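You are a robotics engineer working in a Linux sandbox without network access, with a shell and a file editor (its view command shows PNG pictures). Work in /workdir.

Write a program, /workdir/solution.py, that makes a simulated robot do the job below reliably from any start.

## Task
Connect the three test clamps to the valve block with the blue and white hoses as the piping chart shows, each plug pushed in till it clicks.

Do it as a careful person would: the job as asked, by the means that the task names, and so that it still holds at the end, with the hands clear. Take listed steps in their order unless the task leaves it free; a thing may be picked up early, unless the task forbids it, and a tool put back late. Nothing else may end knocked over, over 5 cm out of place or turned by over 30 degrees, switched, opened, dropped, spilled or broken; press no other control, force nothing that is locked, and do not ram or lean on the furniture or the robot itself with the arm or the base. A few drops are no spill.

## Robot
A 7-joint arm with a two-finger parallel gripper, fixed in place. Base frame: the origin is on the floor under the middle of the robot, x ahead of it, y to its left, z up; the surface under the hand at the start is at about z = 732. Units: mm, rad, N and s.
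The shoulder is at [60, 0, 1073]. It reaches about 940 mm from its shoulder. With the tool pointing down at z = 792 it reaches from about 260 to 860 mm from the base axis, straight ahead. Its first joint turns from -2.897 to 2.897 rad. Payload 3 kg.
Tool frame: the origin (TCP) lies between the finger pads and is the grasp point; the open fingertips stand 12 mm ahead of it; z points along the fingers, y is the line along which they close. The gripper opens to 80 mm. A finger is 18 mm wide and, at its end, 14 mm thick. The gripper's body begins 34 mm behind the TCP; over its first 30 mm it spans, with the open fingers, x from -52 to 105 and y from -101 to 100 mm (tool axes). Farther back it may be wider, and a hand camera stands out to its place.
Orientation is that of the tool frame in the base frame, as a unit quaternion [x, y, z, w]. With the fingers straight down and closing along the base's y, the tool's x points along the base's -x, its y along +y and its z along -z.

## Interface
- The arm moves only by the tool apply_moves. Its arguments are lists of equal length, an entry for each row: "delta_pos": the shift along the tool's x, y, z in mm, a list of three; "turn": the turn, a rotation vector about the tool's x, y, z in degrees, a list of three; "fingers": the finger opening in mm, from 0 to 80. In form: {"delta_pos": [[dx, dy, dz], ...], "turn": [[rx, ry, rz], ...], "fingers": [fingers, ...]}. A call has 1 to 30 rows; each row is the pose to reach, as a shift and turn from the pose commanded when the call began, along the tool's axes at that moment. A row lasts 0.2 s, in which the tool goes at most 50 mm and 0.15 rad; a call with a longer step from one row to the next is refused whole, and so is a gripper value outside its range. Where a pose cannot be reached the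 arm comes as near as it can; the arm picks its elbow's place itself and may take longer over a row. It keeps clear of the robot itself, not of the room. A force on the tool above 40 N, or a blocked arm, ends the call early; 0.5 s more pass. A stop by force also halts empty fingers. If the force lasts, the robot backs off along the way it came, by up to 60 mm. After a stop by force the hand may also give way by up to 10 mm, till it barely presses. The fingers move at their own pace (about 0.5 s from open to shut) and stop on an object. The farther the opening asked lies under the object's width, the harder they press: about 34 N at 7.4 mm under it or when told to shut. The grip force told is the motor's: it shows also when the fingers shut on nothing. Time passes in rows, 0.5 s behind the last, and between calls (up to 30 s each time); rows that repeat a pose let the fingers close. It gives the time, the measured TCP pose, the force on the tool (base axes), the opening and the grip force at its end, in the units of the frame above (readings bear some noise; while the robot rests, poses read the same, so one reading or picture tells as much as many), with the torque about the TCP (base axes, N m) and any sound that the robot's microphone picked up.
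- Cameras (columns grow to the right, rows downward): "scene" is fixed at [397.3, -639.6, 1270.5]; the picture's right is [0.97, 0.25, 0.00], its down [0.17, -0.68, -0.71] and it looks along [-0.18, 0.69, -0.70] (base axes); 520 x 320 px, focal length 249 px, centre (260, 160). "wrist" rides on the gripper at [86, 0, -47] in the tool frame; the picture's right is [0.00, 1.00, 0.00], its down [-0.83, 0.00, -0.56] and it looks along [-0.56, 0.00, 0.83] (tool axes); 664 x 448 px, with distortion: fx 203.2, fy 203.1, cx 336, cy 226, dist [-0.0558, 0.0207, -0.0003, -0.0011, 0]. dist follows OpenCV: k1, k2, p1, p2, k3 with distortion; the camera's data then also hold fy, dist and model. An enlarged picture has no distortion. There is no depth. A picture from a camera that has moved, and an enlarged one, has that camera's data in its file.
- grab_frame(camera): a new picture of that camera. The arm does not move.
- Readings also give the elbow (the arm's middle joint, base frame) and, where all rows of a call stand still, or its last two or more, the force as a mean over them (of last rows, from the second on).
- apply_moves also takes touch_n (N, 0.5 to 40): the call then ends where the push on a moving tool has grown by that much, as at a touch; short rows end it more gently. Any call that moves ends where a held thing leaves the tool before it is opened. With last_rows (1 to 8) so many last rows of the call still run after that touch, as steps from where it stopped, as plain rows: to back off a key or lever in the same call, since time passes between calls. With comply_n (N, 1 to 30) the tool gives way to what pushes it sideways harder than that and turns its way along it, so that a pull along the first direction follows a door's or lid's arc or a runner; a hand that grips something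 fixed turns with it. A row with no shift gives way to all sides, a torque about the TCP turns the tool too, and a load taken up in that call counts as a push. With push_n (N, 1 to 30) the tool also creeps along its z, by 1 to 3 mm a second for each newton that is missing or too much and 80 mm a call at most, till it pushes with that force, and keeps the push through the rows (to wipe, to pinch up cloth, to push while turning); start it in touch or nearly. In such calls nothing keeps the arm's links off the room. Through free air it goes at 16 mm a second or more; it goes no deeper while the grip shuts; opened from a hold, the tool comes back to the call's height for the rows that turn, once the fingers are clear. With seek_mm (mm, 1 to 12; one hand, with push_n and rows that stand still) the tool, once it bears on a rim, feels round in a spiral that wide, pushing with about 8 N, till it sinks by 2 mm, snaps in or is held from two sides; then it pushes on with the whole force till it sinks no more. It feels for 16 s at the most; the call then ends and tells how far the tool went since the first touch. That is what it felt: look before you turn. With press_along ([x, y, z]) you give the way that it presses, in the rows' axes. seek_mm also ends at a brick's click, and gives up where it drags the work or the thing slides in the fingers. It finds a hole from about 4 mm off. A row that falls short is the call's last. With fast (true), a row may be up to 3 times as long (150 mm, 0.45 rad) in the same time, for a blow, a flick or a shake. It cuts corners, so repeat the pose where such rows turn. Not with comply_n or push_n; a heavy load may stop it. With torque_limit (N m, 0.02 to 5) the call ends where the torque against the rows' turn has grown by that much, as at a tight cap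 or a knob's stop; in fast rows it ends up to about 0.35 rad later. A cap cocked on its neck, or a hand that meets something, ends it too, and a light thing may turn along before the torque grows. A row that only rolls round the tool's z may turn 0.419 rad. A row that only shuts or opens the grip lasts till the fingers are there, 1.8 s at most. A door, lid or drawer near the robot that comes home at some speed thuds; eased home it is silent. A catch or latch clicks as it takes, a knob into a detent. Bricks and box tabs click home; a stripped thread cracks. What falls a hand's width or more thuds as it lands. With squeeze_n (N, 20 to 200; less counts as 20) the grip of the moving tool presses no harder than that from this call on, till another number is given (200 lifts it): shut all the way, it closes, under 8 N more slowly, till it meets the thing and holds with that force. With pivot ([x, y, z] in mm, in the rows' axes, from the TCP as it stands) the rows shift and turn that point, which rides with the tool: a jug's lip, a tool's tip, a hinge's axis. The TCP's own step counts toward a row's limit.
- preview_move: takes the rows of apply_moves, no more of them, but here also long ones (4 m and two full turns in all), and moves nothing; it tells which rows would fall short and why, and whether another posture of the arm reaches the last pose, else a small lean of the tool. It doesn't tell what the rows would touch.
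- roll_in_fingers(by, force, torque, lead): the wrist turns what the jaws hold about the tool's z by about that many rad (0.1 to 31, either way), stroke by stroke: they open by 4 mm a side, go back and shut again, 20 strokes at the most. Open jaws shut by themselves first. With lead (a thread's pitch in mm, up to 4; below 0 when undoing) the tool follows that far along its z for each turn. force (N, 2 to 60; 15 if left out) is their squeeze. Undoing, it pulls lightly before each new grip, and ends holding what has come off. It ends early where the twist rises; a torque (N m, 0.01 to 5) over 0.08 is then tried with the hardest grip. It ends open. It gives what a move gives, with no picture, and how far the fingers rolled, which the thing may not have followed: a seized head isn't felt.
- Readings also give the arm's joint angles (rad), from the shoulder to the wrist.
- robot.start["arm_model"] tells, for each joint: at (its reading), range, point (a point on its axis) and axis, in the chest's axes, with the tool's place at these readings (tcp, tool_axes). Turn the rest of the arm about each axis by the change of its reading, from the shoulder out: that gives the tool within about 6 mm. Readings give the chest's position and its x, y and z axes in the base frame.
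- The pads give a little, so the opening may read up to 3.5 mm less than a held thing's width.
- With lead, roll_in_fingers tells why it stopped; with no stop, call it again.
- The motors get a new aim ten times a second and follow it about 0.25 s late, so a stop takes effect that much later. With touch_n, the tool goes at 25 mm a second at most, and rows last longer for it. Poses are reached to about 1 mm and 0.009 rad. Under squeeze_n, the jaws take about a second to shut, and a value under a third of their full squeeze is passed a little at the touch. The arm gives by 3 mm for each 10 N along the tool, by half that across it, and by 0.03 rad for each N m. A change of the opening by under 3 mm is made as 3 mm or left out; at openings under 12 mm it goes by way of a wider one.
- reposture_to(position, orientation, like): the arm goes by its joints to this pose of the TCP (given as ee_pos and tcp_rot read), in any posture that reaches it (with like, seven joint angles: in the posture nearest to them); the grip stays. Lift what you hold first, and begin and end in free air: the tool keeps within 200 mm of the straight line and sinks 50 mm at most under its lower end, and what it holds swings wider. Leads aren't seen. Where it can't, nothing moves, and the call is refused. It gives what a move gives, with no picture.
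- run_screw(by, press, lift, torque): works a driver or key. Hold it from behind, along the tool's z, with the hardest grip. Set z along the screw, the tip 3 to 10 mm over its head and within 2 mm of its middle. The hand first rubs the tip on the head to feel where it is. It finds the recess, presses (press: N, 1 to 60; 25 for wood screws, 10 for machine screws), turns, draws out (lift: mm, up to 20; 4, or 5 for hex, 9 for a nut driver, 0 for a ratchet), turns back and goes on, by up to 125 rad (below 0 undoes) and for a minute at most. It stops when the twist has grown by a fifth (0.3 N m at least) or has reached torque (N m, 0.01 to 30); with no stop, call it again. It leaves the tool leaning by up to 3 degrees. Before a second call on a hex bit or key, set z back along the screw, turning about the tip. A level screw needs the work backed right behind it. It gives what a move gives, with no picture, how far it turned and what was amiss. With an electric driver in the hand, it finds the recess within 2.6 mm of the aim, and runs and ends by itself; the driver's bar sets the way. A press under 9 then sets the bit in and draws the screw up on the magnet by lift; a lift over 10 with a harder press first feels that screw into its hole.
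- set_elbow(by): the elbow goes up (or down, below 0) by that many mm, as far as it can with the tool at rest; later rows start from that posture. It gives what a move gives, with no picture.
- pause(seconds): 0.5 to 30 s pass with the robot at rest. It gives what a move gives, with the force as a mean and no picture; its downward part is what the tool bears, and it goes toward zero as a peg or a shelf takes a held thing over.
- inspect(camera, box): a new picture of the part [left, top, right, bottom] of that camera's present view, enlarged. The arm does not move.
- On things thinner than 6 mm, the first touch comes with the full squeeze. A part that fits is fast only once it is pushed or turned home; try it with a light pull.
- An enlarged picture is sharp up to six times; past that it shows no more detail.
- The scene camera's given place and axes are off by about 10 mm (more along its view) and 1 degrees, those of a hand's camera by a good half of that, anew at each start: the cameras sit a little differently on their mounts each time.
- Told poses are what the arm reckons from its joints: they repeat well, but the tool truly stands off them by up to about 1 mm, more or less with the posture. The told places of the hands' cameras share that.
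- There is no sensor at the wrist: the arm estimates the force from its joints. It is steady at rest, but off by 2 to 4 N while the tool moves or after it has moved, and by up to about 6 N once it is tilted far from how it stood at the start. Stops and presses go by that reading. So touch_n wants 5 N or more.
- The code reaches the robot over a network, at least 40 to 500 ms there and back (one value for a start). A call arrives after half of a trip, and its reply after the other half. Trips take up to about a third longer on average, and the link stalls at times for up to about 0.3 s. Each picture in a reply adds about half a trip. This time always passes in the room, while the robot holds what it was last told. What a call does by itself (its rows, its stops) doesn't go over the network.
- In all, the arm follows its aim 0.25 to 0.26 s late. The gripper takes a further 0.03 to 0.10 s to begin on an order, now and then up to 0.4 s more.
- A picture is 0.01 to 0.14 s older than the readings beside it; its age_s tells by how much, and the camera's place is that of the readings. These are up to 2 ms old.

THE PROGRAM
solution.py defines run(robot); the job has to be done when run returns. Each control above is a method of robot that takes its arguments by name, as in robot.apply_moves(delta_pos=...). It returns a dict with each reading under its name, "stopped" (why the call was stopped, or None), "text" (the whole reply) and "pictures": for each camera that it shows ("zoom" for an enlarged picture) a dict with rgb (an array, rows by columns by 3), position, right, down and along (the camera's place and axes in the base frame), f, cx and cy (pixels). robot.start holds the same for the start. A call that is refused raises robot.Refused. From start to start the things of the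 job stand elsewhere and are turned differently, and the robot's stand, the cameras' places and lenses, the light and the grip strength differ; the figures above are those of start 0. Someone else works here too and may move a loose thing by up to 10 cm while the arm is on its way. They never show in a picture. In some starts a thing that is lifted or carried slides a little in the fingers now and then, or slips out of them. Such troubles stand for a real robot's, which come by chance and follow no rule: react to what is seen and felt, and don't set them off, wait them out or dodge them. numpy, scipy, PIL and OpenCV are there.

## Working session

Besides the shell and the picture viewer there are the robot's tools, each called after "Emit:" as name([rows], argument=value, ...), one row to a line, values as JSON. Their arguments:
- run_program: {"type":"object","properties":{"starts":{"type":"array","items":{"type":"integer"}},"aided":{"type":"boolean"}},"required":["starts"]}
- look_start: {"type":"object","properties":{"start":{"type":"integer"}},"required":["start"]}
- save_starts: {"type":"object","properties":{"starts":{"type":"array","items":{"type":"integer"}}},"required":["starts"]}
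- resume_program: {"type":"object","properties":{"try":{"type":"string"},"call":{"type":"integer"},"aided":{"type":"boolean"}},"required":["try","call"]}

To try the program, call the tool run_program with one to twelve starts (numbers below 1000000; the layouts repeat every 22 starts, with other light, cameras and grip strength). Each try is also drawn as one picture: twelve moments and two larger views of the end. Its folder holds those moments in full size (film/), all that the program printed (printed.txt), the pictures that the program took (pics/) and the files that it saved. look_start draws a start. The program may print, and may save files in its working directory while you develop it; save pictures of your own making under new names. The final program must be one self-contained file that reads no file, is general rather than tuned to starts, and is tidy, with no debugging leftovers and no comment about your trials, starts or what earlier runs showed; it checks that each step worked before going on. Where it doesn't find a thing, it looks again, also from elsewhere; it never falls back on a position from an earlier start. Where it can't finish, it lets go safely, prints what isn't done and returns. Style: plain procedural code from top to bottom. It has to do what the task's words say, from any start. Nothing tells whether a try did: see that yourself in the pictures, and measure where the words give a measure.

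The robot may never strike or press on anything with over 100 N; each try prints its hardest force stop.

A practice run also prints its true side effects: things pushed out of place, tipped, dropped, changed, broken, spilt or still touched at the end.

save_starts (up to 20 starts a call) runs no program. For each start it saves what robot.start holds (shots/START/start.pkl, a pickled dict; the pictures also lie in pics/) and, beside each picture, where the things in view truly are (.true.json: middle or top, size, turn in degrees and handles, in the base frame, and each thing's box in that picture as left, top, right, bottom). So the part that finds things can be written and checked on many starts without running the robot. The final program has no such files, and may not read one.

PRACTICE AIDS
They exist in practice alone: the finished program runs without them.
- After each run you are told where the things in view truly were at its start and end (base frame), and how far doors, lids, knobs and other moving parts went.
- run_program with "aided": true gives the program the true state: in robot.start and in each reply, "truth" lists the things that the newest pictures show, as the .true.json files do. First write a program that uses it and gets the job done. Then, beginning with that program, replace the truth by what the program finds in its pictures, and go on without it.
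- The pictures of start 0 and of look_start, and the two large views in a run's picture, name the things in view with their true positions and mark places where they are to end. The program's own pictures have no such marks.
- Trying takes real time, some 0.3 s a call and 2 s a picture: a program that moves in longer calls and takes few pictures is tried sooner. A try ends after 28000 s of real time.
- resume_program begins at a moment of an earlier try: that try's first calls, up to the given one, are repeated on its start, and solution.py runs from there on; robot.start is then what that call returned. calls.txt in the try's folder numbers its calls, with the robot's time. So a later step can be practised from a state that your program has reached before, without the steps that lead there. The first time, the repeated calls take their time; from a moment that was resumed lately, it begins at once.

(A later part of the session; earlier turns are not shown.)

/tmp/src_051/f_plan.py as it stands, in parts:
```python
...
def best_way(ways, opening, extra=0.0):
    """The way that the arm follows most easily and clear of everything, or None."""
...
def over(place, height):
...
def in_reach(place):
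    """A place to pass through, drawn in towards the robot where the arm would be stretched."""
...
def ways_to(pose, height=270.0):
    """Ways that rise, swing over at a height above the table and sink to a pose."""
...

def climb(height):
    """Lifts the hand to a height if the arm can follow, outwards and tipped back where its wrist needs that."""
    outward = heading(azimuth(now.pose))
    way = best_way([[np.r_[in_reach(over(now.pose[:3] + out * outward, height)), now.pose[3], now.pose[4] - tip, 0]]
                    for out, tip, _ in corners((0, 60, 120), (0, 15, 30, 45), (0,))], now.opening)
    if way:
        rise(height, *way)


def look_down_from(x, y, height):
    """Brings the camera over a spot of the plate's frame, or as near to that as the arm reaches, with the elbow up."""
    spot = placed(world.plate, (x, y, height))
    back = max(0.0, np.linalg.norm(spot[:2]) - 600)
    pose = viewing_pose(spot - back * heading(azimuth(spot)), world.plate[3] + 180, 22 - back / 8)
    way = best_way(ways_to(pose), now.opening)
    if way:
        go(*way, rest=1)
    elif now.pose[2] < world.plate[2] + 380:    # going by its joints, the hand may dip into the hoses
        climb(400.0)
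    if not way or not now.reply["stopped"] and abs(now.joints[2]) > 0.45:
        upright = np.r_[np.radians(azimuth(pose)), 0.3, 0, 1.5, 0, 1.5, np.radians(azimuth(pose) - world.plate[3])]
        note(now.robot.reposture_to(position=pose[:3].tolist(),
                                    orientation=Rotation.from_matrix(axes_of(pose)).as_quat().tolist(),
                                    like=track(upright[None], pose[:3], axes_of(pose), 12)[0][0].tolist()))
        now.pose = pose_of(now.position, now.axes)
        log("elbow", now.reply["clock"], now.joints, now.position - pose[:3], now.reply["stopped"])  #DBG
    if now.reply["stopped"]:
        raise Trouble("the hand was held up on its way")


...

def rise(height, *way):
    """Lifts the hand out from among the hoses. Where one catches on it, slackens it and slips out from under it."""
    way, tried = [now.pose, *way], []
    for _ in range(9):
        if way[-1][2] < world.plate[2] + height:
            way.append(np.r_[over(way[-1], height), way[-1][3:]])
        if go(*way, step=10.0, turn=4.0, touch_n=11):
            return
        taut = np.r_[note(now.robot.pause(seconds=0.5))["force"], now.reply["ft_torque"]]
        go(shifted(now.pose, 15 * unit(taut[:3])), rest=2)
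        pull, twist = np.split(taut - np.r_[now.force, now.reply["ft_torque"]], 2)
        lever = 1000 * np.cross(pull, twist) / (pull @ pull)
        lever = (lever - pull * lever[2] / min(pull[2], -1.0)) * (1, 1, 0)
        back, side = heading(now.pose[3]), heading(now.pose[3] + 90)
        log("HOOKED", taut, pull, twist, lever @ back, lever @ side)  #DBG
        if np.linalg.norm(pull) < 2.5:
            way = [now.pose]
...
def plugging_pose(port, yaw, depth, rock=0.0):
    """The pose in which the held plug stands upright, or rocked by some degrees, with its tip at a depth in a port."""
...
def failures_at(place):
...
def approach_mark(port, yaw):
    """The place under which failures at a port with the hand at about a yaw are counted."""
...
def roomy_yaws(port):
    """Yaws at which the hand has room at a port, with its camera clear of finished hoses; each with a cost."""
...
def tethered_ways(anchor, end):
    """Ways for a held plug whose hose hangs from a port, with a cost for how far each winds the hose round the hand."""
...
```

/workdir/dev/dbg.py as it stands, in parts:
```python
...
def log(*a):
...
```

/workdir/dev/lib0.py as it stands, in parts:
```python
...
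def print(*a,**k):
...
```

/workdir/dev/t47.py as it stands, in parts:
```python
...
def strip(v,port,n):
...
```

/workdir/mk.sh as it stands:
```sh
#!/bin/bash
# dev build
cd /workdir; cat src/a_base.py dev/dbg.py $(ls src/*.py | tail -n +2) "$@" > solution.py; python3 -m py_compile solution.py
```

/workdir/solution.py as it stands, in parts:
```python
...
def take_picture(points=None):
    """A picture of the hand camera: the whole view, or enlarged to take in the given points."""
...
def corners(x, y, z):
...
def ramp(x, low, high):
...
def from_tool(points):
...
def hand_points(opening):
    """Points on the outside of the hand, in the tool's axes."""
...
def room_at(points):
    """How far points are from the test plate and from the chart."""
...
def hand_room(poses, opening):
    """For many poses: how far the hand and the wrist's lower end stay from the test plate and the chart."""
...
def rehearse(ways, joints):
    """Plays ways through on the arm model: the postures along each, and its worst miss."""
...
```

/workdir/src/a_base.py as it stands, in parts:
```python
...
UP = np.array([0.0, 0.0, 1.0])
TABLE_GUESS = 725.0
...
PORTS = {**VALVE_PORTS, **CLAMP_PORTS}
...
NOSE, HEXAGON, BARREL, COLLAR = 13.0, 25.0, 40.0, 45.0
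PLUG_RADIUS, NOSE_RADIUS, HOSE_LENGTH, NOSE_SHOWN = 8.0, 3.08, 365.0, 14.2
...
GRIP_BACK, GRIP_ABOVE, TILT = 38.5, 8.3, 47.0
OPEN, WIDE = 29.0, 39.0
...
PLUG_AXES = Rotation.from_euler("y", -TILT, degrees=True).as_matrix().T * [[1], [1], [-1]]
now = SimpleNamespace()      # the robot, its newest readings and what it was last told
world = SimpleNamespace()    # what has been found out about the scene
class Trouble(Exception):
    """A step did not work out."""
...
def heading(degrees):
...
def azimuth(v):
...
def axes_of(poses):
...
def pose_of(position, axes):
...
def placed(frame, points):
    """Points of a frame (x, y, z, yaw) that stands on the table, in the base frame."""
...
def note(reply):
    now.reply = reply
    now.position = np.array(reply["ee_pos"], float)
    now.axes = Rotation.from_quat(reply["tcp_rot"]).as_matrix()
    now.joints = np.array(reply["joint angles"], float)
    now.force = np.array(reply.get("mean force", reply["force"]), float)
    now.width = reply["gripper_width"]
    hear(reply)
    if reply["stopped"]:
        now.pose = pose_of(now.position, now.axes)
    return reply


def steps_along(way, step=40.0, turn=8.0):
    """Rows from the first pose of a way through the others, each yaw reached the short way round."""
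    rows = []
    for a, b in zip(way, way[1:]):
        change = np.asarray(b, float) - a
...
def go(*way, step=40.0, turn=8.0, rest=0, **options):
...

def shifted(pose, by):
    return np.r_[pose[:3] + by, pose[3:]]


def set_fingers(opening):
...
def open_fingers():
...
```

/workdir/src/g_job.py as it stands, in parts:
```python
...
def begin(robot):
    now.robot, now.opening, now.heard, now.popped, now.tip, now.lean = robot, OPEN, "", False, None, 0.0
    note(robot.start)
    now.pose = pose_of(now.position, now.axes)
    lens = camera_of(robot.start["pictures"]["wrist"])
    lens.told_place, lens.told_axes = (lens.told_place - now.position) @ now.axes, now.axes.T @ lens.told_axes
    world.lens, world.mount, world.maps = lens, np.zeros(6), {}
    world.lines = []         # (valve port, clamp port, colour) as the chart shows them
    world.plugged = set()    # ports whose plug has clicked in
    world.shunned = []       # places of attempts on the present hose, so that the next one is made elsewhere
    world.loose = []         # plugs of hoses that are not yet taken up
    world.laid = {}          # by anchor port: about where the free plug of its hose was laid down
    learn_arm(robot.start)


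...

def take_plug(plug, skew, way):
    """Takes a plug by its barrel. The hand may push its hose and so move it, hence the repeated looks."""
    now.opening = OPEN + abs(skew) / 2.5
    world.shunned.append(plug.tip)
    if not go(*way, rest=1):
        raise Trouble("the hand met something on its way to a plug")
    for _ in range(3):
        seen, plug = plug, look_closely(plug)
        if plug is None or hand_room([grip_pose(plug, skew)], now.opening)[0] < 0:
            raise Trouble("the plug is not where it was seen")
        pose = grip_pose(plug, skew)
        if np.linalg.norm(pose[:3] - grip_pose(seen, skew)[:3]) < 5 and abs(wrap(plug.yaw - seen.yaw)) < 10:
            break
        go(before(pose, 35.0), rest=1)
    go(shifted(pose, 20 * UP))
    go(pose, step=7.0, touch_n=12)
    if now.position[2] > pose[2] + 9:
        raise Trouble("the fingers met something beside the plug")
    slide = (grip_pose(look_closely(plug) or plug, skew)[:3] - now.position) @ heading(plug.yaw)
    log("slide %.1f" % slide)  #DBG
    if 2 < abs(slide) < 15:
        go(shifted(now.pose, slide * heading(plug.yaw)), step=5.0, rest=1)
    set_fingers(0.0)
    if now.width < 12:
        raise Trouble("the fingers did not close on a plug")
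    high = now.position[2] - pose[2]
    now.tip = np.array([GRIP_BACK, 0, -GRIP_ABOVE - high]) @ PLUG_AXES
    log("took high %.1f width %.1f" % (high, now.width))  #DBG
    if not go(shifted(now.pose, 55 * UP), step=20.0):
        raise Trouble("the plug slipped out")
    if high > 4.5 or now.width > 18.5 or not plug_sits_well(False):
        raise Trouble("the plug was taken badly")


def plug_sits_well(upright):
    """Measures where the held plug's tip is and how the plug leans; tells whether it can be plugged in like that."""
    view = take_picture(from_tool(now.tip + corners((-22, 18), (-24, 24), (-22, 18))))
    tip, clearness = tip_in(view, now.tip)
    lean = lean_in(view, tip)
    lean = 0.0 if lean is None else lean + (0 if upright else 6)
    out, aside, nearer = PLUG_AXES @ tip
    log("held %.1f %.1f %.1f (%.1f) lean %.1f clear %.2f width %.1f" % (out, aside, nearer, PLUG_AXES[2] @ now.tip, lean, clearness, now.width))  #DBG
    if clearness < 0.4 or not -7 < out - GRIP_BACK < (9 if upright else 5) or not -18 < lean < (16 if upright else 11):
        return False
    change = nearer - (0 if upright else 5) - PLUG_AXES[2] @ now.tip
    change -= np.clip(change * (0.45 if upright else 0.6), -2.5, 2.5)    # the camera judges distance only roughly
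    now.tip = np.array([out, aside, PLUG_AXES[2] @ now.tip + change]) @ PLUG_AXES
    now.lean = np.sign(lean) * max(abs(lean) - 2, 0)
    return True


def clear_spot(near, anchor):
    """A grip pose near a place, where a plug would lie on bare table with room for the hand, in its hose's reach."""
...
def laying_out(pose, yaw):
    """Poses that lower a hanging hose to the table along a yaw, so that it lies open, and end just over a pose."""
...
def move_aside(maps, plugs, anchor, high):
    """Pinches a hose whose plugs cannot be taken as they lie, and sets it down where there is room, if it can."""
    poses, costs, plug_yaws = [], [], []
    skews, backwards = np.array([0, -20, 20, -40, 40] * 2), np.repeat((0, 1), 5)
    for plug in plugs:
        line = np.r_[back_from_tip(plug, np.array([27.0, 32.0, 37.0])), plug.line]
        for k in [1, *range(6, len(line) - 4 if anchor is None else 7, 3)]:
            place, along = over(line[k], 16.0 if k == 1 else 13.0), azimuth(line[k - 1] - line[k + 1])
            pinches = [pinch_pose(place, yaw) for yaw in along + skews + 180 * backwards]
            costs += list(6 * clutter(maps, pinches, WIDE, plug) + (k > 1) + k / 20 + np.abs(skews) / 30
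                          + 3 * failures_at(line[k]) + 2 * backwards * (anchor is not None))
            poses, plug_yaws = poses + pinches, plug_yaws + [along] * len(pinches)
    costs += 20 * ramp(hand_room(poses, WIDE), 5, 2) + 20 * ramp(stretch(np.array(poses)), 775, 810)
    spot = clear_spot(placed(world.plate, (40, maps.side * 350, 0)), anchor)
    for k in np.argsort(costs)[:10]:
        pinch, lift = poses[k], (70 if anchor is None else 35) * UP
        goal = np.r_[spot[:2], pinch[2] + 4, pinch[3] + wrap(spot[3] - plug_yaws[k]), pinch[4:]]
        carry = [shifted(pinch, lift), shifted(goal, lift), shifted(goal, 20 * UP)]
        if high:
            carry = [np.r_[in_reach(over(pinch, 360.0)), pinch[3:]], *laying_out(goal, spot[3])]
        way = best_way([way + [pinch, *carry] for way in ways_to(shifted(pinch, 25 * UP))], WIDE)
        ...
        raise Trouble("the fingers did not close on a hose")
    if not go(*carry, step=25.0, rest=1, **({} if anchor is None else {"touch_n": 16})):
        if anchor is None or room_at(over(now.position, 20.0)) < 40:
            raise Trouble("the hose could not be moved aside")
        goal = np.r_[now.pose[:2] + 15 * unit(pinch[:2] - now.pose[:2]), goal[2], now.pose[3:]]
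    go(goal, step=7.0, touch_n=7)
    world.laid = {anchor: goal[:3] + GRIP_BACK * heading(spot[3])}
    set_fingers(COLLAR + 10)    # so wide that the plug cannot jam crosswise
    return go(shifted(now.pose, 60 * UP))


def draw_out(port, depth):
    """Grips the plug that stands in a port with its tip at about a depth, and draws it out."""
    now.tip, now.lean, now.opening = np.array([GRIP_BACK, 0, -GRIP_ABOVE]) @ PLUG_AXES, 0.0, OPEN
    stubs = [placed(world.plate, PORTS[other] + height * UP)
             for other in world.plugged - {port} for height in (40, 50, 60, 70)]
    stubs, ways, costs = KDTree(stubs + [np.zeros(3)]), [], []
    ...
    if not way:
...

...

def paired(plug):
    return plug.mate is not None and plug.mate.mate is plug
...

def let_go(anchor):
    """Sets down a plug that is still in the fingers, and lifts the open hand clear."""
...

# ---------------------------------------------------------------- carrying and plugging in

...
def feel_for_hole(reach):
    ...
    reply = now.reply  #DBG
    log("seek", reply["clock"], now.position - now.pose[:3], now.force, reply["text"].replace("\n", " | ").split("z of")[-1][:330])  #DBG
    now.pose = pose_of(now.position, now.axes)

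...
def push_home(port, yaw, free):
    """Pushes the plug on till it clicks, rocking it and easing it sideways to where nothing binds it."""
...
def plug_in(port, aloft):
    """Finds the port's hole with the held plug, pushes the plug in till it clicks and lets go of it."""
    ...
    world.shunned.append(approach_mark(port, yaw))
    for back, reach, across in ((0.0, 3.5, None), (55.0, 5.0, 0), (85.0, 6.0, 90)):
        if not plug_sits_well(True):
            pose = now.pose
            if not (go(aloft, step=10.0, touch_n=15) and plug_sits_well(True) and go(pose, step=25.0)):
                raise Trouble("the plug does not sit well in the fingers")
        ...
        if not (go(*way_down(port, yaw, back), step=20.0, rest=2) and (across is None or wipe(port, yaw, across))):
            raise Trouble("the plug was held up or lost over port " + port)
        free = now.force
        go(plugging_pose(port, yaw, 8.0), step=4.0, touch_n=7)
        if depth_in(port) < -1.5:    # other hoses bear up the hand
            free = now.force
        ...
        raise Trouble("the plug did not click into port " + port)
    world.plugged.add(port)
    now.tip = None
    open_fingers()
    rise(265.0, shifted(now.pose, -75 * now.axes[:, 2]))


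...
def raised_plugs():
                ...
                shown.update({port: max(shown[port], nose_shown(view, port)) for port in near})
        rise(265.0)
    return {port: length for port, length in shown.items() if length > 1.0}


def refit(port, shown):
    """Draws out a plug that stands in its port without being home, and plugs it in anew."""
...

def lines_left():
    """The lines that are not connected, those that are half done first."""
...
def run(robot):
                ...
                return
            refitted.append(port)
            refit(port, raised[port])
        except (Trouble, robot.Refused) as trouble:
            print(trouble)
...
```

```bash
cd /workdir && cat dev/t49.py; python3 - <<'EOF'
import re,glob,numpy as np
for run in sorted(glob.glob('runs/055*')+glob.glob('runs/047*')+glob.glob('runs/041*')):
    L=open(run+'/log.txt').read().split('\n')
    for i,l in enumerate(L):
        m=re.match(r'send (\d+) t (\S+) to \[([^\]]*)\] err \[([^\]]*)\] F \[([^\]]*)\] w (\S+) q \[([^\]]*)\](.*)',l)
        if m and len(m[8].strip())<5:
            e=np.linalg.norm(np.array(m[4].split(),float)); F=np.linalg.norm(np.array(m[5].split(),float))
            if e>14: print(run[5:],i,l[:230])
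EOF
```

```text
import sys; sys.path.insert(0,'dev')
from rebuild import *
for run in sorted(glob.glob('runs/055*')):
    E=[]
    for f in sorted(glob.glob(f'{run}/v*.pkl'))[:130]:
        v,w,pose,pos,axes,q=pickle.load(open(f,'rb'))
        E.append((np.linalg.norm(pos-pose[:3]),np.degrees(Rotation.from_matrix(axes.T@axes_of(pose)).magnitude())))
    E=np.array(E); print(run[-4:],'pos',np.percentile(E[:,0],[50,75,90,97,100]),'ang',np.percentile(E[:,1],[50,75,90,97,100]))
    if run[-4:] in ('1116','1105'): print(' '.join('%.1f/%.1f'%tuple(e) for e in E))
041_start343 1087 send 3 t 1274.2 to [519.51 266.92 736.09  -1.77  47.     0.  ] err [-13.01   8.88   6.81] F [-21.7  10.6  19.3] w 28.6 q [ 0.43  0.59  0.17  2.26 -2.21  0.63 -0.42]  
055_start1103 728 send 11 t 802.9 to [ 534.41  337.94 1044.63 -134.73   22.      0.  ] err [-3.41  2.16 13.47] F [-1.17 -1.44  0.49] w 54.3 q [ 0.57  0.37  0.1   1.56 -0.12  1.61 -0.07]  
055_start1105 697 send 22 t 772.6 to [ 311.83  135.93  986.02 -114.65  -46.5     0.  ] err [   4.57    9.57 -138.32] F [ 3.2  0.6 -4.1] w 28.6 q [ 1.03 -0.23 -0.72  3.03  2.13  0.53 -2.92]  
055_start1113 982 send 12 t 1176.0 to [ 562.72   88.22 1140.66  -89.73  -43.      0.  ] err [13.58  4.88  3.24] F [-0.19  1.31 -1.62] w 14.5 q [ 0.43 -0.1  -0.47  2.07  0.72  1.32 -1.85]  
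```

```bash
cd /workdir && cat dev/resume.py; head -5 runs/055_start1105/calls.txt; grep -n -i "short" runs/055_start1105/calls.txt | head
```

```text
"""resume.py run picture 'code' -> solution.py that takes up that run's state; prints the call number"""
import sys,pickle,base64,os,subprocess,re,zlib
run,n,code=sys.argv[1],int(sys.argv[2]),sys.argv[3]
v,w,pose,pos,axes,q=pickle.load(open(f'runs/{run}/v{n:03d}.pkl','rb')); w.pop('maps',None)
f=f'runs/{run}/n{n:03d}.pkl'; tip,opening=pickle.load(open(f,'rb')) if os.path.exists(f) else (None,29.)
lens=pickle.load(open(f'runs/{run}/v001.pkl','rb')); lv=lens[0]; shape=lv.pop('rgb').shape
lv['told_place'],lv['told_axes']=(lv['told_place']-lens[3])@lens[4],lens[4].T@lv['told_axes']
blob=base64.b64encode(pickle.dumps((w,pose,tip,opening,lv,shape))).decode()
open('/tmp/tail.py','w').write(f'''
_run=run
def run(robot):
    import base64
    w,pose,tip,opening,lv,shape=pickle.loads(base64.b64decode("{blob}"))
    vars(world).update(w); world.lens=SimpleNamespace(rgb=np.zeros(shape),**lv); world.maps={{}}
    now.robot,now.opening,now.heard,now.tip,now.pose=robot,opening,"",tip,pose
    now.lean=0.; now.popped=False; note(robot.pause(seconds=0.5)); now.pose=pose
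'''+''.join('    '+l+'\n' for l in code.split('\n')))
subprocess.run(['./mk.sh','/tmp/tail.py'])
calls=[l for l in open(f'runs/{run}/calls.txt') if 'inspect' in l or 'grab_frame' in l]; print(calls[n-1])
1 3.7 s apply_moves
2 3.8 s grab_frame
3 6.1 s apply_moves
4 6.2 s inspect
5 9.8 s apply_moves
```

```bash
cd /workdir && cat > dev/t55.py <<'EOF'
import re,glob,sys,numpy as np
out=[]
for run in sorted(sum([glob.glob(f'runs/{r}*') for r in sys.argv[1:]],[])):
    L=open(run+'/log.txt').read().split('\n'); S=[]
    for i,l in enumerate(L):
        m=re.match(r'send (\d+) t (\S+) to \[([^\]]*)\] err \[([^\]]*)\] F \[([^\]]*)\] w (\S+) q \[([^\]]*)\](.*)',l)
        if m: S.append([np.array(m[k].split(),float) for k in (3,4,5)]+[m[8]])
        m=re.match(r'depth (\S+)$',l)
        if m:
            to,err,F,st=S[-2]
            if len(st.strip())>3: continue
            h=np.array([np.cos(np.radians(to[3])),np.sin(np.radians(to[3]))]); s=np.array([-h[1],h[0]])
            mm=re.match(r'depth (\S+) moved \[ *(\S+) +([^ \]]+)',L[i+2]); mv=[float(x) for x in mm.groups()] if mm else [np.nan]*3
            out.append([err[:2]@h,err[:2]@s,err[2],F[:2]@h,F[:2]@s,F[2],*mv])
A=np.array(out); np.set_printoptions(precision=2,suppress=True,linewidth=200)
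print(len(A)); print(np.percentile(A[:,:6],[1,5,25,50,75,95,99],axis=0))
e=np.hypot(A[:,0],A[:,1]); rim=~np.isnan(A[:,6])
for lo,hi in((0,.5),(.5,1),(1,1.5),(1.5,2.5),(2.5,30)):
    k=(e>=lo)&(e<hi); print(lo,hi,k.sum(),'rim',(k&rim).sum(),'off',(k&(A[:,6]>12)).sum())
print(A[e>1.5])
EOF
python3 dev/t55.py 047 055 041
```

```text
495
[[-1.47 -1.81 -3.04 -3.1  -2.77 -3.2 ]
 [-1.05 -1.32 -1.47 -2.38 -2.12 -2.28]
 [-0.39 -0.45 -0.66 -1.15 -0.76 -0.89]
 [ 0.01  0.02 -0.23 -0.23 -0.06  0.1 ]
 [ 0.45  0.45  0.14  0.7   0.9   1.09]
 [ 1.32  1.3   0.92  1.94  2.34  3.27]
 [ 3.48  1.94  1.85  2.9   3.06  4.04]]
0 0.5 143 rim 41 off 3
0.5 1 173 rim 59 off 8
1 1.5 111 rim 55 off 4
1.5 2.5 59 rim 41 off 4
2.5 30 9 rim 9 off 4
[[-0.78 -1.37 -4.13 -0.39  0.48  0.88   nan   nan   nan]
 [ 1.48 -0.63  0.65  1.67 -1.14 -1.18   nan   nan   nan]
 [-2.06 -0.85  0.67  1.3   0.51  1.51   nan   nan   nan]
 [-0.9  -1.96  0.3   1.93 -0.43  0.36   nan   nan   nan]
 [-1.51  0.65 -1.55  0.06  0.65  3.55  8.5   0.77  0.52]
 [ 0.67 -1.8   0.35  0.56 -0.77  2.95  9.2   1.07  1.14]
 [ 1.68 -0.3  -0.12  0.29  0.95  0.34   nan   nan   nan]
 [ 0.73  1.99 -1.12 -0.33  0.6   0.07  9.3   0.39 -0.58]
 [ 3.47 -2.1  -0.22  1.02  1.3   1.84  8.6   1.97 -0.04]
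 [-1.82  1.1  -2.72  0.71  1.64 -0.81  7.4   0.25 -0.81]
 [ 0.19  1.86 -1.02 -0.39  0.99 -1.27  7.8   1.79  0.23]
 [-0.44 -1.61 -2.32 -0.55  0.73 -0.82   nan   nan   nan]
 [-0.82 -1.38 -0.94 -0.68  1.14 -0.25   nan   nan   nan]
 [-1.4   0.63 -0.51  1.33  1.6   0.95 10.    1.24 -1.39]
 [-0.59  1.96 -0.74 -1.03  1.96  1.94  4.5  -2.02 -1.87]
 [-0.83  1.43  0.69 -0.09  0.64  2.03  8.   -2.34 -1.46]
 [-0.22  1.56  1.15  0.83  0.85 -1.15  7.6   2.   -0.8 ]
 [-0.56  1.42 -2.46 -1.83  0.41 -1.3    nan   nan   nan]
 [ 0.55 -1.47  0.12 -2.06 -0.69 -1.98   nan   nan   nan]
 [ 1.03  1.94 -0.09 -2.43 -0.36  0.98  8.   -1.43  0.12]
 [ 0.15  1.68  0.28 -2.22 -2.71  0.93  8.8  -0.66 -0.16]
 [ 5.61 -0.04 -4.09 -2.26 -1.14  1.95 12.5  10.21  0.47]
 [-0.08  1.95 -0.81 -1.3   2.17  0.82  8.6   0.33  0.44]
 [-2.44  0.71 -3.03 -1.04 -1.15 -0.49  8.7  -2.28 -0.31]
 [ 2.05  1.19 -0.3   1.58 -1.03 -0.01  9.1   5.28  0.81]
 [ 0.46 -1.67 -0.1  -0.99 -0.79  3.26  9.2  -0.5   0.09]
 [ 2.3   0.65  0.03  0.36 -0.37  0.62 10.3  -1.51 -1.12]
 [ 0.27  1.81  0.02  1.9   0.63 -1.01 10.3  -1.44 -0.69]
 [ 1.6  -0.43  0.04  0.7   2.7  -0.04  8.7  -1.63 -0.54]
 [ 1.11  1.09 -1.79 -1.41  0.47  0.2   8.7   5.31  0.46]
 [ 1.89  0.3   1.23 -1.98 -1.55  1.71 10.   -0.39  0.34]
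 [-0.32 -1.49  0.16 -0.59 -0.55  1.6    nan   nan   nan]
 [ 2.18  0.75 -4.87  0.44  0.96 -0.61  8.8   0.99 -0.02]
 [ 0.2  -1.55 -1.04 -3.59 -0.52 -0.24   nan   nan   nan]
 [-0.34 -1.95 -1.43 -2.36  1.13 -1.44  8.5   0.03 -0.06]
 [ 1.39 -1.08 -0.78 -2.38  0.94 -1.72  7.9  -0.36  0.12]
 [ 1.38  0.87 -1.31 -1.06  2.    0.3   9.3  -1.52  0.09]
 [ 4.34 -1.06  2.28  0.54 -0.86 -0.37  9.6   0.67  0.21]
 [-0.09  2.11 -0.44  0.86 -0.11 -1.03  9.2  -2.35  0.42]
 [ 0.6  -1.56 -2.59  1.49 -2.07 -1.07   nan   nan   nan]
 [ 0.12 -1.59 -0.34  0.85 -1.58 -0.65  9.   -0.27  0.26]
 [ 3.95 -4.26  4.6   1.21 -0.08 -0.78 14.4   9.44 -4.23]
 [-0.29  1.5   0.1  -1.4   0.98 -0.92 14.   -2.46  6.64]
 [ 1.49 -0.32 -1.2  -1.42 -0.07 -0.91  9.2  -2.76  0.94]
 [ 0.18 -1.53 -0.46 -1.62 -1.48  0.65  9.6  -0.37  1.46]
 [ 1.86  0.17  0.34 -0.83 -1.84  0.4    nan   nan   nan]
 [ 0.94  1.6  -0.15  0.07 -0.89 -0.74   nan   nan   nan]
 [-1.63  0.32 -1.23 -0.04 -0.83 -0.03   nan   nan   nan]
 [ 1.06 -1.53 -0.43 -0.48 -1.34 -0.59 12.4   4.   -3.14]
 [ 1.41 -1.15 -0.01  0.14  1.06 -0.48 13.8   2.03  3.76]
 [ 7.31 -0.79 10.97 -0.67 -0.07 -0.6  12.7   8.61  0.43]
 [ 0.14 -1.59  0.15  0.72  2.81 -2.22 14.2   0.19  3.63]
 [ 1.4   0.65  0.88  1.42 -1.17 -1.    9.   -0.46  0.26]
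 [-0.25  1.55 -0.13  0.62 -2.38  0.92  8.7  -1.68 -0.11]
 [-1.06  1.34  0.46  2.05  0.38 -0.1   9.4  -0.08 -0.35]
 [ 2.66  0.97 -0.73 -0.02  2.42 -0.66 13.6   7.99 -1.74]
 [ 0.58  1.56  0.65  0.86  1.36  0.62 10.   -2.15  0.22]
 [ 0.83 -1.58 -0.31  0.11 -0.54  0.75  7.4   0.93  0.42]
 [-0.55 -1.55 -0.14 -1.91  0.37  0.28   nan   nan   nan]
 [-0.05 -1.95 -0.36  0.52  1.59 -0.94   nan   nan   nan]
 [-0.61 -1.6  -0.76 -3.07 -0.44  0.01  7.3   0.99  0.17]
 [-0.29  1.86 -1.66 -1.33 -0.75 -1.19  9.2  -1.12 -0.67]
 [ 1.19  2.25  8.64 -0.82 -0.1  -0.39  8.6   2.27 -1.05]
 [ 3.56  1.49  1.05  0.72 -0.47 -1.53  2.9  -0.61  1.46]
 [ 0.48 -1.56 -1.5   1.28  0.53 -2.74  9.4   4.99  0.9 ]
 [-0.48  1.53  0.22 -0.47 -0.86 -0.71  4.7  -3.24  0.89]
 [ 0.76 -1.8  -0.26  0.24 -1.47  2.39   nan   nan   nan]
 [ 0.02  1.55 -0.82 -0.56  0.35  2.38  9.5   0.52 -0.78]]
```

```bash
cd /workdir && cat > dev/t56.py <<'EOF'
import re,glob,sys,numpy as np
out=[]
for run in sorted(sum([glob.glob(f'runs/{r}*') for r in sys.argv[1:]],[])):
    L=open(run+'/log.txt').read().split('\n'); S=[]
    for i,l in enumerate(L):
        m=re.match(r'send (\d+) t (\S+) to \[([^\]]*)\] err \[([^\]]*)\] F \[([^\]]*)\] w (\S+) q \[([^\]]*)\](.*)',l)
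        if m: S.append([np.array(m[k].split(),float) for k in (3,4,5)]+[m[8]])
        m=re.match(r'depth (\S+)$',l)
        if m:
            to,err,F,st=S[-2]; to2,err2,F2,st2=S[-1]; to0,err0,F0,st0=S[-3]
            if len(st.strip())>3: continue
            h=np.array([np.cos(np.radians(to[3])),np.sin(np.radians(to[3]))]); s=np.array([-h[1],h[0]])
            mm=re.match(r'depth (\S+) moved \[ *(\S+) +([^ \]]+)',L[i+2]); mv=[float(x) for x in mm.groups()] if mm else [np.nan]*3
            out.append([err[:2]@h,err[:2]@s,err2[:2]@h,err2[:2]@s,F[:2]@h,F[:2]@s,err0[:2]@h,err0[:2]@s,*mv])
A=np.array(out); np.set_printoptions(precision=2,suppress=True,linewidth=200)
k=np.hypot(A[:,0],A[:,1])<3
rim=~np.isnan(A[:,8])
for name,S in(('rim',A[k&rim]),('direct',A[k&~rim])):
    print(name,len(S)); print(S[:,:8].std(0)); print(np.corrcoef(S[:,:8].T)[:4])
    for j in (0,1): b=np.polyfit(S[:,j],S[:,2+j],1); print(b,np.std(S[:,2+j]-np.polyval(b,S[:,j])),np.std(S[:,2+j]-S[:,j]))
EOF
python3 dev/t56.py 047 055 041; grep -n -B8 -A12 "^depth [0-9.]*$" runs/055_start1116/log.txt | sed -n 1,46p | cut -c1-220
```

```text
rim 199
[0.75 0.9  0.8  0.9  1.29 1.29 0.93 2.29]
[[ 1.   -0.1   0.89 -0.08 -0.09  0.04  0.61  0.  ]
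 [-0.1   1.   -0.05  0.92  0.03  0.06 -0.02  0.33]
 [ 0.89 -0.05  1.   -0.03 -0.02  0.05  0.5   0.04]
 [-0.08  0.92 -0.03  1.    0.07  0.08 -0.    0.32]]
[ 0.95 -0.07] 0.3620123595346919 0.36380515588010637
[0.92 0.09] 0.34922650801905286 0.3563422302816556
direct 290
[0.6  0.6  0.68 0.42 1.35 1.32 0.66 0.6 ]
[[ 1.    0.03  0.54 -0.04  0.12 -0.05  0.69  0.08]
 [ 0.03  1.   -0.11  0.4   0.1   0.01 -0.01  0.69]
 [ 0.54 -0.11  1.   -0.01  0.16  0.08  0.42 -0.1 ]
 [-0.04  0.4  -0.01  1.    0.1   0.02 -0.1   0.23]]
[ 0.61 -0.23] 0.5696152737968353 0.6165708180813637
[0.29 0.15] 0.38883710172521924 0.578459477178922
63-way 55 of 144 cost 4.9 step 0.14 margin 0.56 ends [ 0.58  0.68  0.34  1.93  0.56  0.99 -2.41]
64-first 300.0 trail 100.0 1A
65-send 28 t 51.4 to [  86.75  656.88 1140.18  345.    -43.      0.  ] err [-0.15 -0.18  0.52] F [-1.1   1.69  2.48] w 14.3 q [ 0.85  0.32  0.58  1.65  0.62  1.23 -1.7 ]  
66-send 17 t 55.6 to [324.3  490.53 920.18 345.   -43.     0.  ] err [-0.1   0.17 -0.08] F [-2.   1.5  2.4] w 14.3 q [ 0.52  0.44  0.39  1.96  0.56  1.17 -2.31]  
67-picture 11
68-held 39.5 0.4 -8.6 (-8.6) lean -0.0 clear 0.86 width 14.3
69-send 9 t 58.6 to [324.34 490.67 818.68 345.   -43.     0.  ] err [-0.64 -0.27  0.02] F [-1.62  2.    3.31] w 14.3 q [ 0.56  0.64  0.35  1.94  0.56  1.01 -2.39]  
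70-send 4 t 60.5 to [324.34 490.67 804.68 345.   -43.     0.  ] err [ 0.16 -0.17  4.52] F [-1.   0.7  5.9] w 14.3 q [ 0.56  0.66  0.35  1.94  0.55  1.   -2.4 ] stopped in row 4: the force on the tool changed by as much a
71:depth 3.5
72-send 6 t 62.5 to [324.5  490.5  797.18 -15.   -43.     0.  ] err [0.4  0.3  6.02] F [-4.4  -0.88 19.48] w 14.3 q [ 0.56  0.68  0.35  1.92  0.55  1.   -2.4 ]  
73-depth 9.4 [-3. -3. 16.] rock 0 torque -0.31883232407632595
74-heard snap
75-send 3 t 63.9 to [323.71 489.68 794.18 -15.   -43.     0.  ] err [0.99 0.72 4.62] F [-1.08 -0.02 15.56] w 14.3 q [ 0.56  0.69  0.36  1.93  0.55  0.98 -2.41]  snap
76-depth 13.8 [ 1. -2. 12.] at rock 0 snap
77-send 1 t 64.8 to [323.71 489.68 793.85 -15.   -43.     0.  ] err [0.99 0.72 4.95] F [-1.8 -0.7 16.2] w 14.3 q [ 0.56  0.69  0.36  1.93  0.55  0.98 -2.41]  
78-send 1 t 65.8 to [324.7 490.4 798.8 -15.  -43.    0. ] err [0.  0.1 0. ] F [-1.1 -0.5  6.8] w 14.3 q [ 0.56  0.69  0.36  1.93  0.55  0.98 -2.41]  
79-send 3 t 67.9 to [324.7 490.4 798.8 -15.  -43.    0. ] err [0. 0. 0.] F [-1.55  1.59  3.27] w 29.5 q [ 0.56  0.68  0.36  1.93  0.55  0.98 -2.41]  
80-send 23 t 77.2 to [374.27 477.   985.18 -15.   -43.     0.  ] err [-1.07 -0.5  -0.18] F [-1.7  1.6  1.5] w 29.5 q [ 0.45  0.4   0.39  1.83  0.52  1.35 -2.27]  
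81-===== 1A Y OUT blue 1A
82-way 8 of 24 cost 2.8 step 0.19 margin 1.04 ends [1.04 0.55 0.3  1.14 0.04 1.8  0.54]
83-send 25 t 83.1 to [ 230.16  613.53 1124.68 -135.     22.      0.  ] err [-1.36 -1.43 -0.38] F [-0.49  0.34  0.91] w 29.5 q [1.02 0.54 0.33 1.16 0.02 1.79 0.55]  
--
111-way 23 of 792 cost 6.2 step 0.24 margin 0.37 ends [ 0.88  0.34 -0.16  2.44  0.92  0.99 -2.76]
112-second 290.0 extra 1.2
113-send 30 t 116.4 to [269.11 383.31 970.18 -76.64   2.     0.  ] err [-0.61 -0.31 -0.08] F [-1.5  0.3  0.9] w 14.5 q [ 0.77 -0.18  0.31  2.55  0.04  0.79 -0.75]  
114-send 9 t 120.4 to [298.93 325.13 955.18 -25.   -43.     0.  ] err [-0.53 -0.43 -0.38] F [-0.9  2.1  2. ] w 14.5 q [ 0.9  -0.05 -0.22  2.48  0.71  1.19 -2.47]  
115-picture 16
116-held 39.7 1.0 -9.2 (-7.2) lean 2.9 clear 0.83 width 14.5
117-send 10 t 123.6 to [300.36 324.19 829.75 -25.   -43.86   0.  ] err [-0.56  0.51 -0.85] F [-1.8   2.35  3.5 ] w 14.5 q [ 0.87  0.29 -0.17  2.45  0.9   1.02 -2.73]  
118-send 4 t 125.4 to [300.36 324.19 815.75 -25.   -43.86   0.  ] err [-0.56 -0.09  3.35] F [-1.7  1.   4.7] w 14.5 q [ 0.91  0.32 -0.2   2.44  0.92  1.02 -2.76] stopped in row 4: the force on the tool changed by as much
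119:depth 4.6
120-send 5 t 127.2 to [299.8  324.1  808.25 -25.   -43.86   0.  ] err [0.1  0.   5.35] F [-4.68 -0.87 19.96] w 14.5 q [ 0.9   0.34 -0.2   2.43  0.92  1.02 -2.77]  
121-depth 10.1 [-3. -3. 16.] rock 0 torque -0.26209378625079804
122-heard snap
123-send 3 t 128.6 to [298.98 323.18 805.25 -25.   -43.86   0.  ] err [0.62 0.42 3.85] F [-2.85  1.95 14.52] w 14.5 q [ 0.9   0.35 -0.2   2.43  0.93  1.01 -2.78]  snap
124-depth 14.6 [-1. -0. 11.] at rock 0 snap
125-send 1 t 129.6 to [298.98 323.18 804.11 -25.   -43.86   0.  ] err [0.62 0.32 4.99] F [-3.6  1.5 19. ] w 14.5 q [ 0.9   0.35 -0.2   2.43  0.93  1.01 -2.78]  
126-send 1 t 130.5 to [299.6  323.5  809.1  -25.   -43.86   0.  ] err [-0.1  0.   0. ] F [-1.8  2.   3.7] w 14.5 q [ 0.9   0.34 -0.19  2.44  0.93  1.01 -2.78]  
127-send 3 t 132.1 to [299.6  323.5  809.1  -25.   -43.86   0.  ] err [-0.1  0.   0. ] F [-1.68  2.    3.55] w 28.6 q [ 0.9   0.34 -0.19  2.44  0.93  1.   -2.78]  
128-send 22 t 141.0 to [346.5  301.45 985.18 -25.   -43.86   0.  ] err [-0.2   0.55  0.52] F [-1.8  1.9  1. ] w 28.6 q [ 0.81 -0.03 -0.26  2.37  0.63  1.33 -2.48]  
129-===== 1B Y IN white None
130-way 8 of 24 cost 3.0 step 0.20 margin 0.66 ends [1.11 0.54 0.19 1.14 0.09 1.81 0.51]
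131-send 25 t 147.0 to [ 230.16  613.53 1124.68 -135.     22.      0.  ] err [-0.86  1.07 -0.38] F [-0.63 -0.02  0.96] w 28.6 q [1.15 0.54 0.15 1.14 0.1  1.81 0.51]  
--
219-way 71 of 792 cost 6.4 step 0.25 margin 0.37 ends [ 1.    0.37 -0.4   2.4   0.9   1.09 -2.83]
220-second 290.0 extra 1.2
```

```bash
cd /workdir && cp -r src /tmp/src_055 && python3 - <<'EOF'
import re
def sub(f,a,b,n=1):
    s=open(f).read(); assert s.count(a)>=1,(f,a); assert n!=1 or s.count(a)==1,(f,a,s.count(a)); open(f,'w').write(s.replace(a,b))
A='src/a_base.py'; F='src/f_plan.py'; G='src/g_job.py'
sub(A,'''    if reply["stopped"]:
        now.pose = pose_of(now.position, now.axes)
    return reply
''','''    if reply["stopped"]:
        count_from_here()
    return reply


def count_from_here():
    """Takes the pose that the arm has reached for the one that it was told."""
    now.pose = pose_of(now.position, now.axes)
''')
sub(A,'''        if reply["stopped"]:
            return False
    return True
''','''        miss = np.linalg.norm(now.position - now.pose[:3]) - 0.3 * np.linalg.norm(now.force)    # the arm gives
        if reply["stopped"] or miss > 25:
            count_from_here()
            return False
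    twist = np.degrees(Rotation.from_matrix(now.axes.T @ axes_of(now.pose)).magnitude())
    if now.pose[2] > TABLE_GUESS + 140 and (miss > 2 or twist > 0.7 + 2 * np.linalg.norm(reply["ft_torque"])):
        log("resync %.1f %.1f" % (miss, twist))  #DBG
        count_from_here()
    return True
''')
sub(A,'''def shifted(pose, by):''','''def settle():
    """Takes out what the arm is off from the pose that it was told."""
    pose = now.pose
    count_from_here()
    return go(pose, step=10.0, rest=1, touch_n=12)


def shifted(pose, by):''')
sub(F,'''        now.pose = pose_of(now.position, now.axes)
        log("elbow"''','''        count_from_here()
        log("elbow"''')
s=open(F).read()
i=s.index('def climb(height):'); j=s.index('def look_down_from')
s=s[:i]+s[j:]
open(F,'w').write(s)
sub(F,'climb(400.0)','rise(400.0)')
sub(F,'''def rise(height, *way):''','''def up_to(height, way):
    """A way carried on up to a height: straight up if the arm can follow, else also outwards and tipped back."""
    last = way[-1]
    if last[2] >= world.plate[2] + height:
        return way
    straight = way + [np.r_[over(last, height), last[3:]]]
    if rehearse([[now.pose, *straight]], now.joints)[2][0] < 0.025:
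        return straight
    tops = [np.r_[in_reach(over(last[:3] + out * heading(azimuth(last)), height)), last[3], last[4] - tip, 0]
            for out, tip, _ in corners((0, 40, 80, 120), (-15, 0, 15, 30, 45), (0,))]
    return best_way([way + [top] for top in tops], now.opening) or straight


def rise(height, *way):''')
sub(F,'''        if way[-1][2] < world.plate[2] + height:
            way.append(np.r_[over(way[-1], height), way[-1][3:]])
        if go(*way, step=10.0, turn=4.0, touch_n=11):
            return
''','''        if go(*up_to(height, way), step=10.0, turn=4.0, touch_n=11) or not now.reply["stopped"]:
            return
''')
# estimator
sub(G,'''    now.tip = np.array([GRIP_BACK, 0, -GRIP_ABOVE - high]) @ PLUG_AXES
''','''    expect_plug(high)
''')
sub(G,'''def take_plug(plug, skew, way):''','''def expect_plug(high):
    """Notes where the tip of a plug should be that is gripped so many mm too high."""
    now.seat, now.lean = -GRIP_ABOVE - 0.8 * high, 0.0
    now.tip = np.array([GRIP_BACK, 0, now.seat]) @ PLUG_AXES


def take_plug(plug, skew, way):''')
sub(G,'''def plug_sits_well(upright):''','''def plug_sits_well(upright, trust=0.23):''')
sub(G,'''    change = nearer - (0 if upright else 5) - PLUG_AXES[2] @ now.tip
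    change -= np.clip(change * (0.45 if upright else 0.6), -2.5, 2.5)    # the camera judges distance only roughly
    now.tip = np.array([out, aside, PLUG_AXES[2] @ now.tip + change]) @ PLUG_AXES
''','''    # The camera judges distance only roughly, so that is weighed against how the plug was taken and how it leans.
    doubtful = np.clip(nearer - now.seat, -9, 5)
    nearer = nearer - doubtful + trust * (doubtful + np.clip(lean, -7, 7)) if upright else now.seat
    now.tip = np.array([out, aside, nearer]) @ PLUG_AXES
''')
sub(G,'''    go(shifted(pose, 20 * UP))
    go(pose, step=7.0, touch_n=12)
''','''    go(shifted(pose, 20 * UP))
    settle()
    go(pose, step=7.0, touch_n=12)
''')
sub(G,'''        for k in [1, *range(6, len(line) - 4 if anchor is None else 7, 3)]:
            place,''','''        for k in [1, *range(6, len(line) - 4 if anchor is None else 7, 3)]:
            if failures_at(line[k]) > 1:
                continue
            place,''')
sub(G,'''    costs += 20 * ramp(hand_room(poses, WIDE), 5, 2)''','''    if not poses:
        return False
    costs += 20 * ramp(hand_room(poses, WIDE), 5, 2)''')
sub(G,'''    return go(shifted(now.pose, 60 * UP))
''','''    rise(265.0)
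    return True
''')
s=open(G).read()
i=s.index('def draw_out(port, depth):'); j=s.index('def paired(plug):')
s=s[:i]+'''def grip_in_port(port, depth):
    """Grips the plug that stands in a port with its tip at about a depth."""
    expect_plug(0.0)
    now.opening = OPEN
    stubs = [placed(world.plate, PORTS[other] + height * UP)
             for other in world.plugged - {port} for height in (40, 50, 60, 70)]
    stubs, ways, costs = KDTree(stubs + [np.zeros(3)]), [], []
    for yaw, cost in roomy_yaws(port):
        pose = plugging_pose(port, yaw, depth)
        swept = pose[:3] + (hand_points(OPEN) - corners((0,), (0,), np.arange(0, 70, 10))[:, None]) @ axes_of(pose).T
        found = [way + [pose] for way in ways_to(shifted(pose, -75 * axes_of(pose)[:, 2]))]
        ways, costs = ways + found, costs + [cost + 15 * ramp(stubs.query(swept)[0].min(), 20, 5)] * len(found)
    way, now.tip = best_way(ways, OPEN, np.array(costs)), None
    if not way:
        raise Trouble("there is no way to the plug in port " + port)
    log("unplug", port, way[-1][3] - world.plate[3])  #DBG
    world.shunned.append(approach_mark(port, way[-1][3]))
    reached = go(*way[:-1], rest=1) and settle() and any(go(way[-1], step=10.0, touch_n=14) for _ in range(2))
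    if not (reached and set_fingers(0.0) and 12 < now.width < 18.5):
        raise Trouble("the plug in port " + port + " could not be gripped")
    take_picture()  #DBG
    now.heard = ""


def draw_out(port, depth):
    """Draws the plug that stands at about a depth out of its port."""
    grip_in_port(port, depth)
    lifted = go(shifted(now.pose, 30 * UP), step=3.0) and now.width > 12
    now.popped = not ("pop" in now.heard or lifted and depth < NOSE)
    if now.popped:
        raise Trouble("the plug did not come out of port " + port)
    expect_plug(0.0)
    world.plugged.discard(port)


def unplug(port):
    """Takes a plug out of its port again, so that its hose can be laid out anew."""
    draw_out(port, NOSE)
    if not go(np.r_[in_reach(over(now.pose, 400.0)), now.pose[3:]], step=10.0, touch_n=15):
        raise Trouble("the hose from port " + port + " could not be lifted out")
    if not plug_sits_well(True):
        raise Trouble("the plug does not sit well in the fingers")


'''+s[j:]
i=s.index('def let_go(anchor):'); j=s.index('# ---------------------------------------------------------------- carrying and plugging in')
s=s[:i]+'''def carry_back(anchor):
    """Brings the held plug low over a clear spot of the table, pointing away from its hose if the arm can do that."""
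    spot = clear_spot(now.position, anchor)
    for turn, pitch in ((0, TILT), (45, TILT), (-45, TILT), (0, 20), (70, 20), (-70, 20), (180, 20)):
        pose = np.r_[spot[:3] + (TILT - pitch) * UP, spot[3] + turn, pitch, 0]
        if anchor is None:
            down = laying_out(pose, spot[3])
            way, care = best_way([way + down[1:] + [pose] for way in ways_to(down[0], 360.0)], now.width), {}
        else:
            ways, windings = tethered_ways(anchor, shifted(pose, 40 * UP))
            way, care = best_way([way + [pose] for way in ways], now.width, windings), {"touch_n": 19}
        if way:
            return go(*way[:-1], step=25.0, **care)
    return False


def let_go(anchor):
    """Sets down a plug that is still in the fingers, and lifts the open hand clear."""
    note(now.robot.pause(seconds=0.5))
    if now.tip is not None and now.width > 3:
        if now.pose[4] < 30 or now.pose[2] > world.plate[2] + 90:
            rise(200.0)
            carry_back(anchor)
        if now.pose[4] > 15 and room_at(over(now.position, 20.0)) > 20:
            go(np.r_[over(now.pose, PLUG_RADIUS + GRIP_ABOVE + 2), now.pose[3:]], step=7.0, touch_n=8)
        world.laid = {anchor: from_tool(now.tip)}
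    back_off(25.0)


def back_off(length):
    """Opens the fingers, draws them back and lifts the hand clear of the hoses."""
    now.tip = None
    open_fingers()
    rise(265.0, shifted(now.pose, -length * now.axes[:, 2]))


'''+s[j:]
open(G,'w').write(s)
sub(G,'''.split("z of")[-1][:330])  #DBG
    now.pose = pose_of(now.position, now.axes)''','''.split("z of")[-1][:330])  #DBG
    count_from_here()''')
sub(G,'''    for back, reach, across in ((0.0, 3.5, None), (55.0, 5.0, 0), (85.0, 6.0, 90)):
        if not plug_sits_well(True):
            pose = now.pose
            if not (go(aloft, step=10.0, touch_n=15) and plug_sits_well(True) and go(pose, step=25.0)):''','''    for trust, back, reach, across in ((0.23, 0.0, 3.5, None), (0.4, 55.0, 5.0, 0), (0.3, 85.0, 6.0, 90)):
        if not plug_sits_well(True, trust):
            pose = now.pose
            if not (go(aloft, step=10.0, touch_n=15) and plug_sits_well(True, trust) and go(pose, step=25.0)):''')
sub(G,'''            raise Trouble("the plug was held up or lost over port " + port)
        free = now.force
''','''            raise Trouble("the plug was held up or lost over port " + port)
        settle()
        free = now.force
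''')
sub(G,'''    world.plugged.add(port)
    now.tip = None
    open_fingers()
    rise(265.0, shifted(now.pose, -75 * now.axes[:, 2]))
''','''    world.plugged.add(port)
    back_off(75.0)
''')
sub(G,'if length > 1.0}','if length > 0.3}')
s=open(G).read()
i=s.index('def refit(port, shown):'); j=s.index('def lines_left():')
s=s[:i]+'''def refit(port, shown, anew):
    """Pushes in a plug that stands in its port without being home, or draws it out and plugs it in anew."""
    line = next(line[:2] for line in world.lines if port in line)
    world.side, world.loose = int(np.sign(PORTS[line[0]][1] + PORTS[line[1]][1])), []
    depth = max(NOSE - shown - 1.5, 4.0)
    try:
        if anew:
            draw_out(port, depth)
            plug_in(port, shifted(now.pose, 170 * UP))
        else:
            grip_in_port(port, depth)
            expect_plug(0.0)
            push_home(port, now.pose[3], now.force)
            go(np.r_[now.position, now.pose[3:]])
            back_off(75.0)
    except (Trouble, now.robot.Refused) as trouble:
        print(f"{line[0]} to {line[1]}: {trouble}; trying again")
        log("TROUBLE", trouble)  #DBG
        let_go(line[port == line[0]])


'''+s[j:]
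open(G,'w').write(s)
sub(G,'''            refitted.append(port)
            refit(port, raised[port])
''','''            refitted.append(port)
            refit(port, raised[port], refitted.count(port) > 1 and raised[port] > 1)
''')
EOF
./mk.sh; awk 'length>120 && !/#DBG/' solution.py; cat dev/fake.py; grep -n "noses" runs/055*/log.txt | grep -v "': 0.0, '[^']*': 0.0, '[^']*': 0.0}" | cut -c1-150
```

```text
        pickle.dump((vars(view), {k: v for k, v in vars(world).items() if k not in ('lens','maps')}, now.pose, now.position, now.axes, now.joints), open('v%03d.pkl' % _n[0], 'wb'))
import sys,time; sys.path.insert(0,'dev'); from off import *
g=load(); globals().update(g)
class Stop(Exception): pass
def fake_send(rows,**o):
    q=now.joints[None]
    for r in np.asarray(rows,float): q,_=track(q,r[:3],axes_of(r),4)
    now.joints=q[0]; now.pose=np.array(rows[-1],float); now.position=now.pose[:3].copy(); now.axes=axes_of(now.pose); return True
g['send']=fake_send
def state(run,n):
    v=view_of(g,f'runs/{run}/v{n:03d}.pkl'); now.tip,now.opening=pickle.load(open(f'runs/{run}/n{n:03d}.pkl','rb')); now.lean=0; now.width=14.4; now.heard=''
    if not hasattr(world,'maps'): world.maps={}
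    g['take_picture']=lambda *a:v; return v
def resurvey(run,n,side):
    state(run,n); l=g['look_down_from']; g['look_down_from']=lambda *a:None; m=survey(side,0); g['look_down_from']=l; return m
def timed(f,*a):
    t=time.time()
    try: f(*a)
    except Trouble as e: print('TROUBLE',e)
    print('   -- %s %.1f s'%(f.__name__,time.time()-t))
def lens_of(run):
    l=pickle.load(open(f'runs/{run}/v001.pkl','rb')); lv=l[0]
    lv['told_place'],lv['told_axes']=(lv['told_place']-l[3])@l[4],l[4].T@lv['told_axes']; world.lens=SimpleNamespace(**lv)
runs/055_start1105/log.txt:1003:noses {'1A': 0.0, '1B': 0.4, '2A': 0.0}
runs/055_start1105/log.txt:1009:noses {'1A': 0.0, '1B': 0.4, '2A': 0.0}
```

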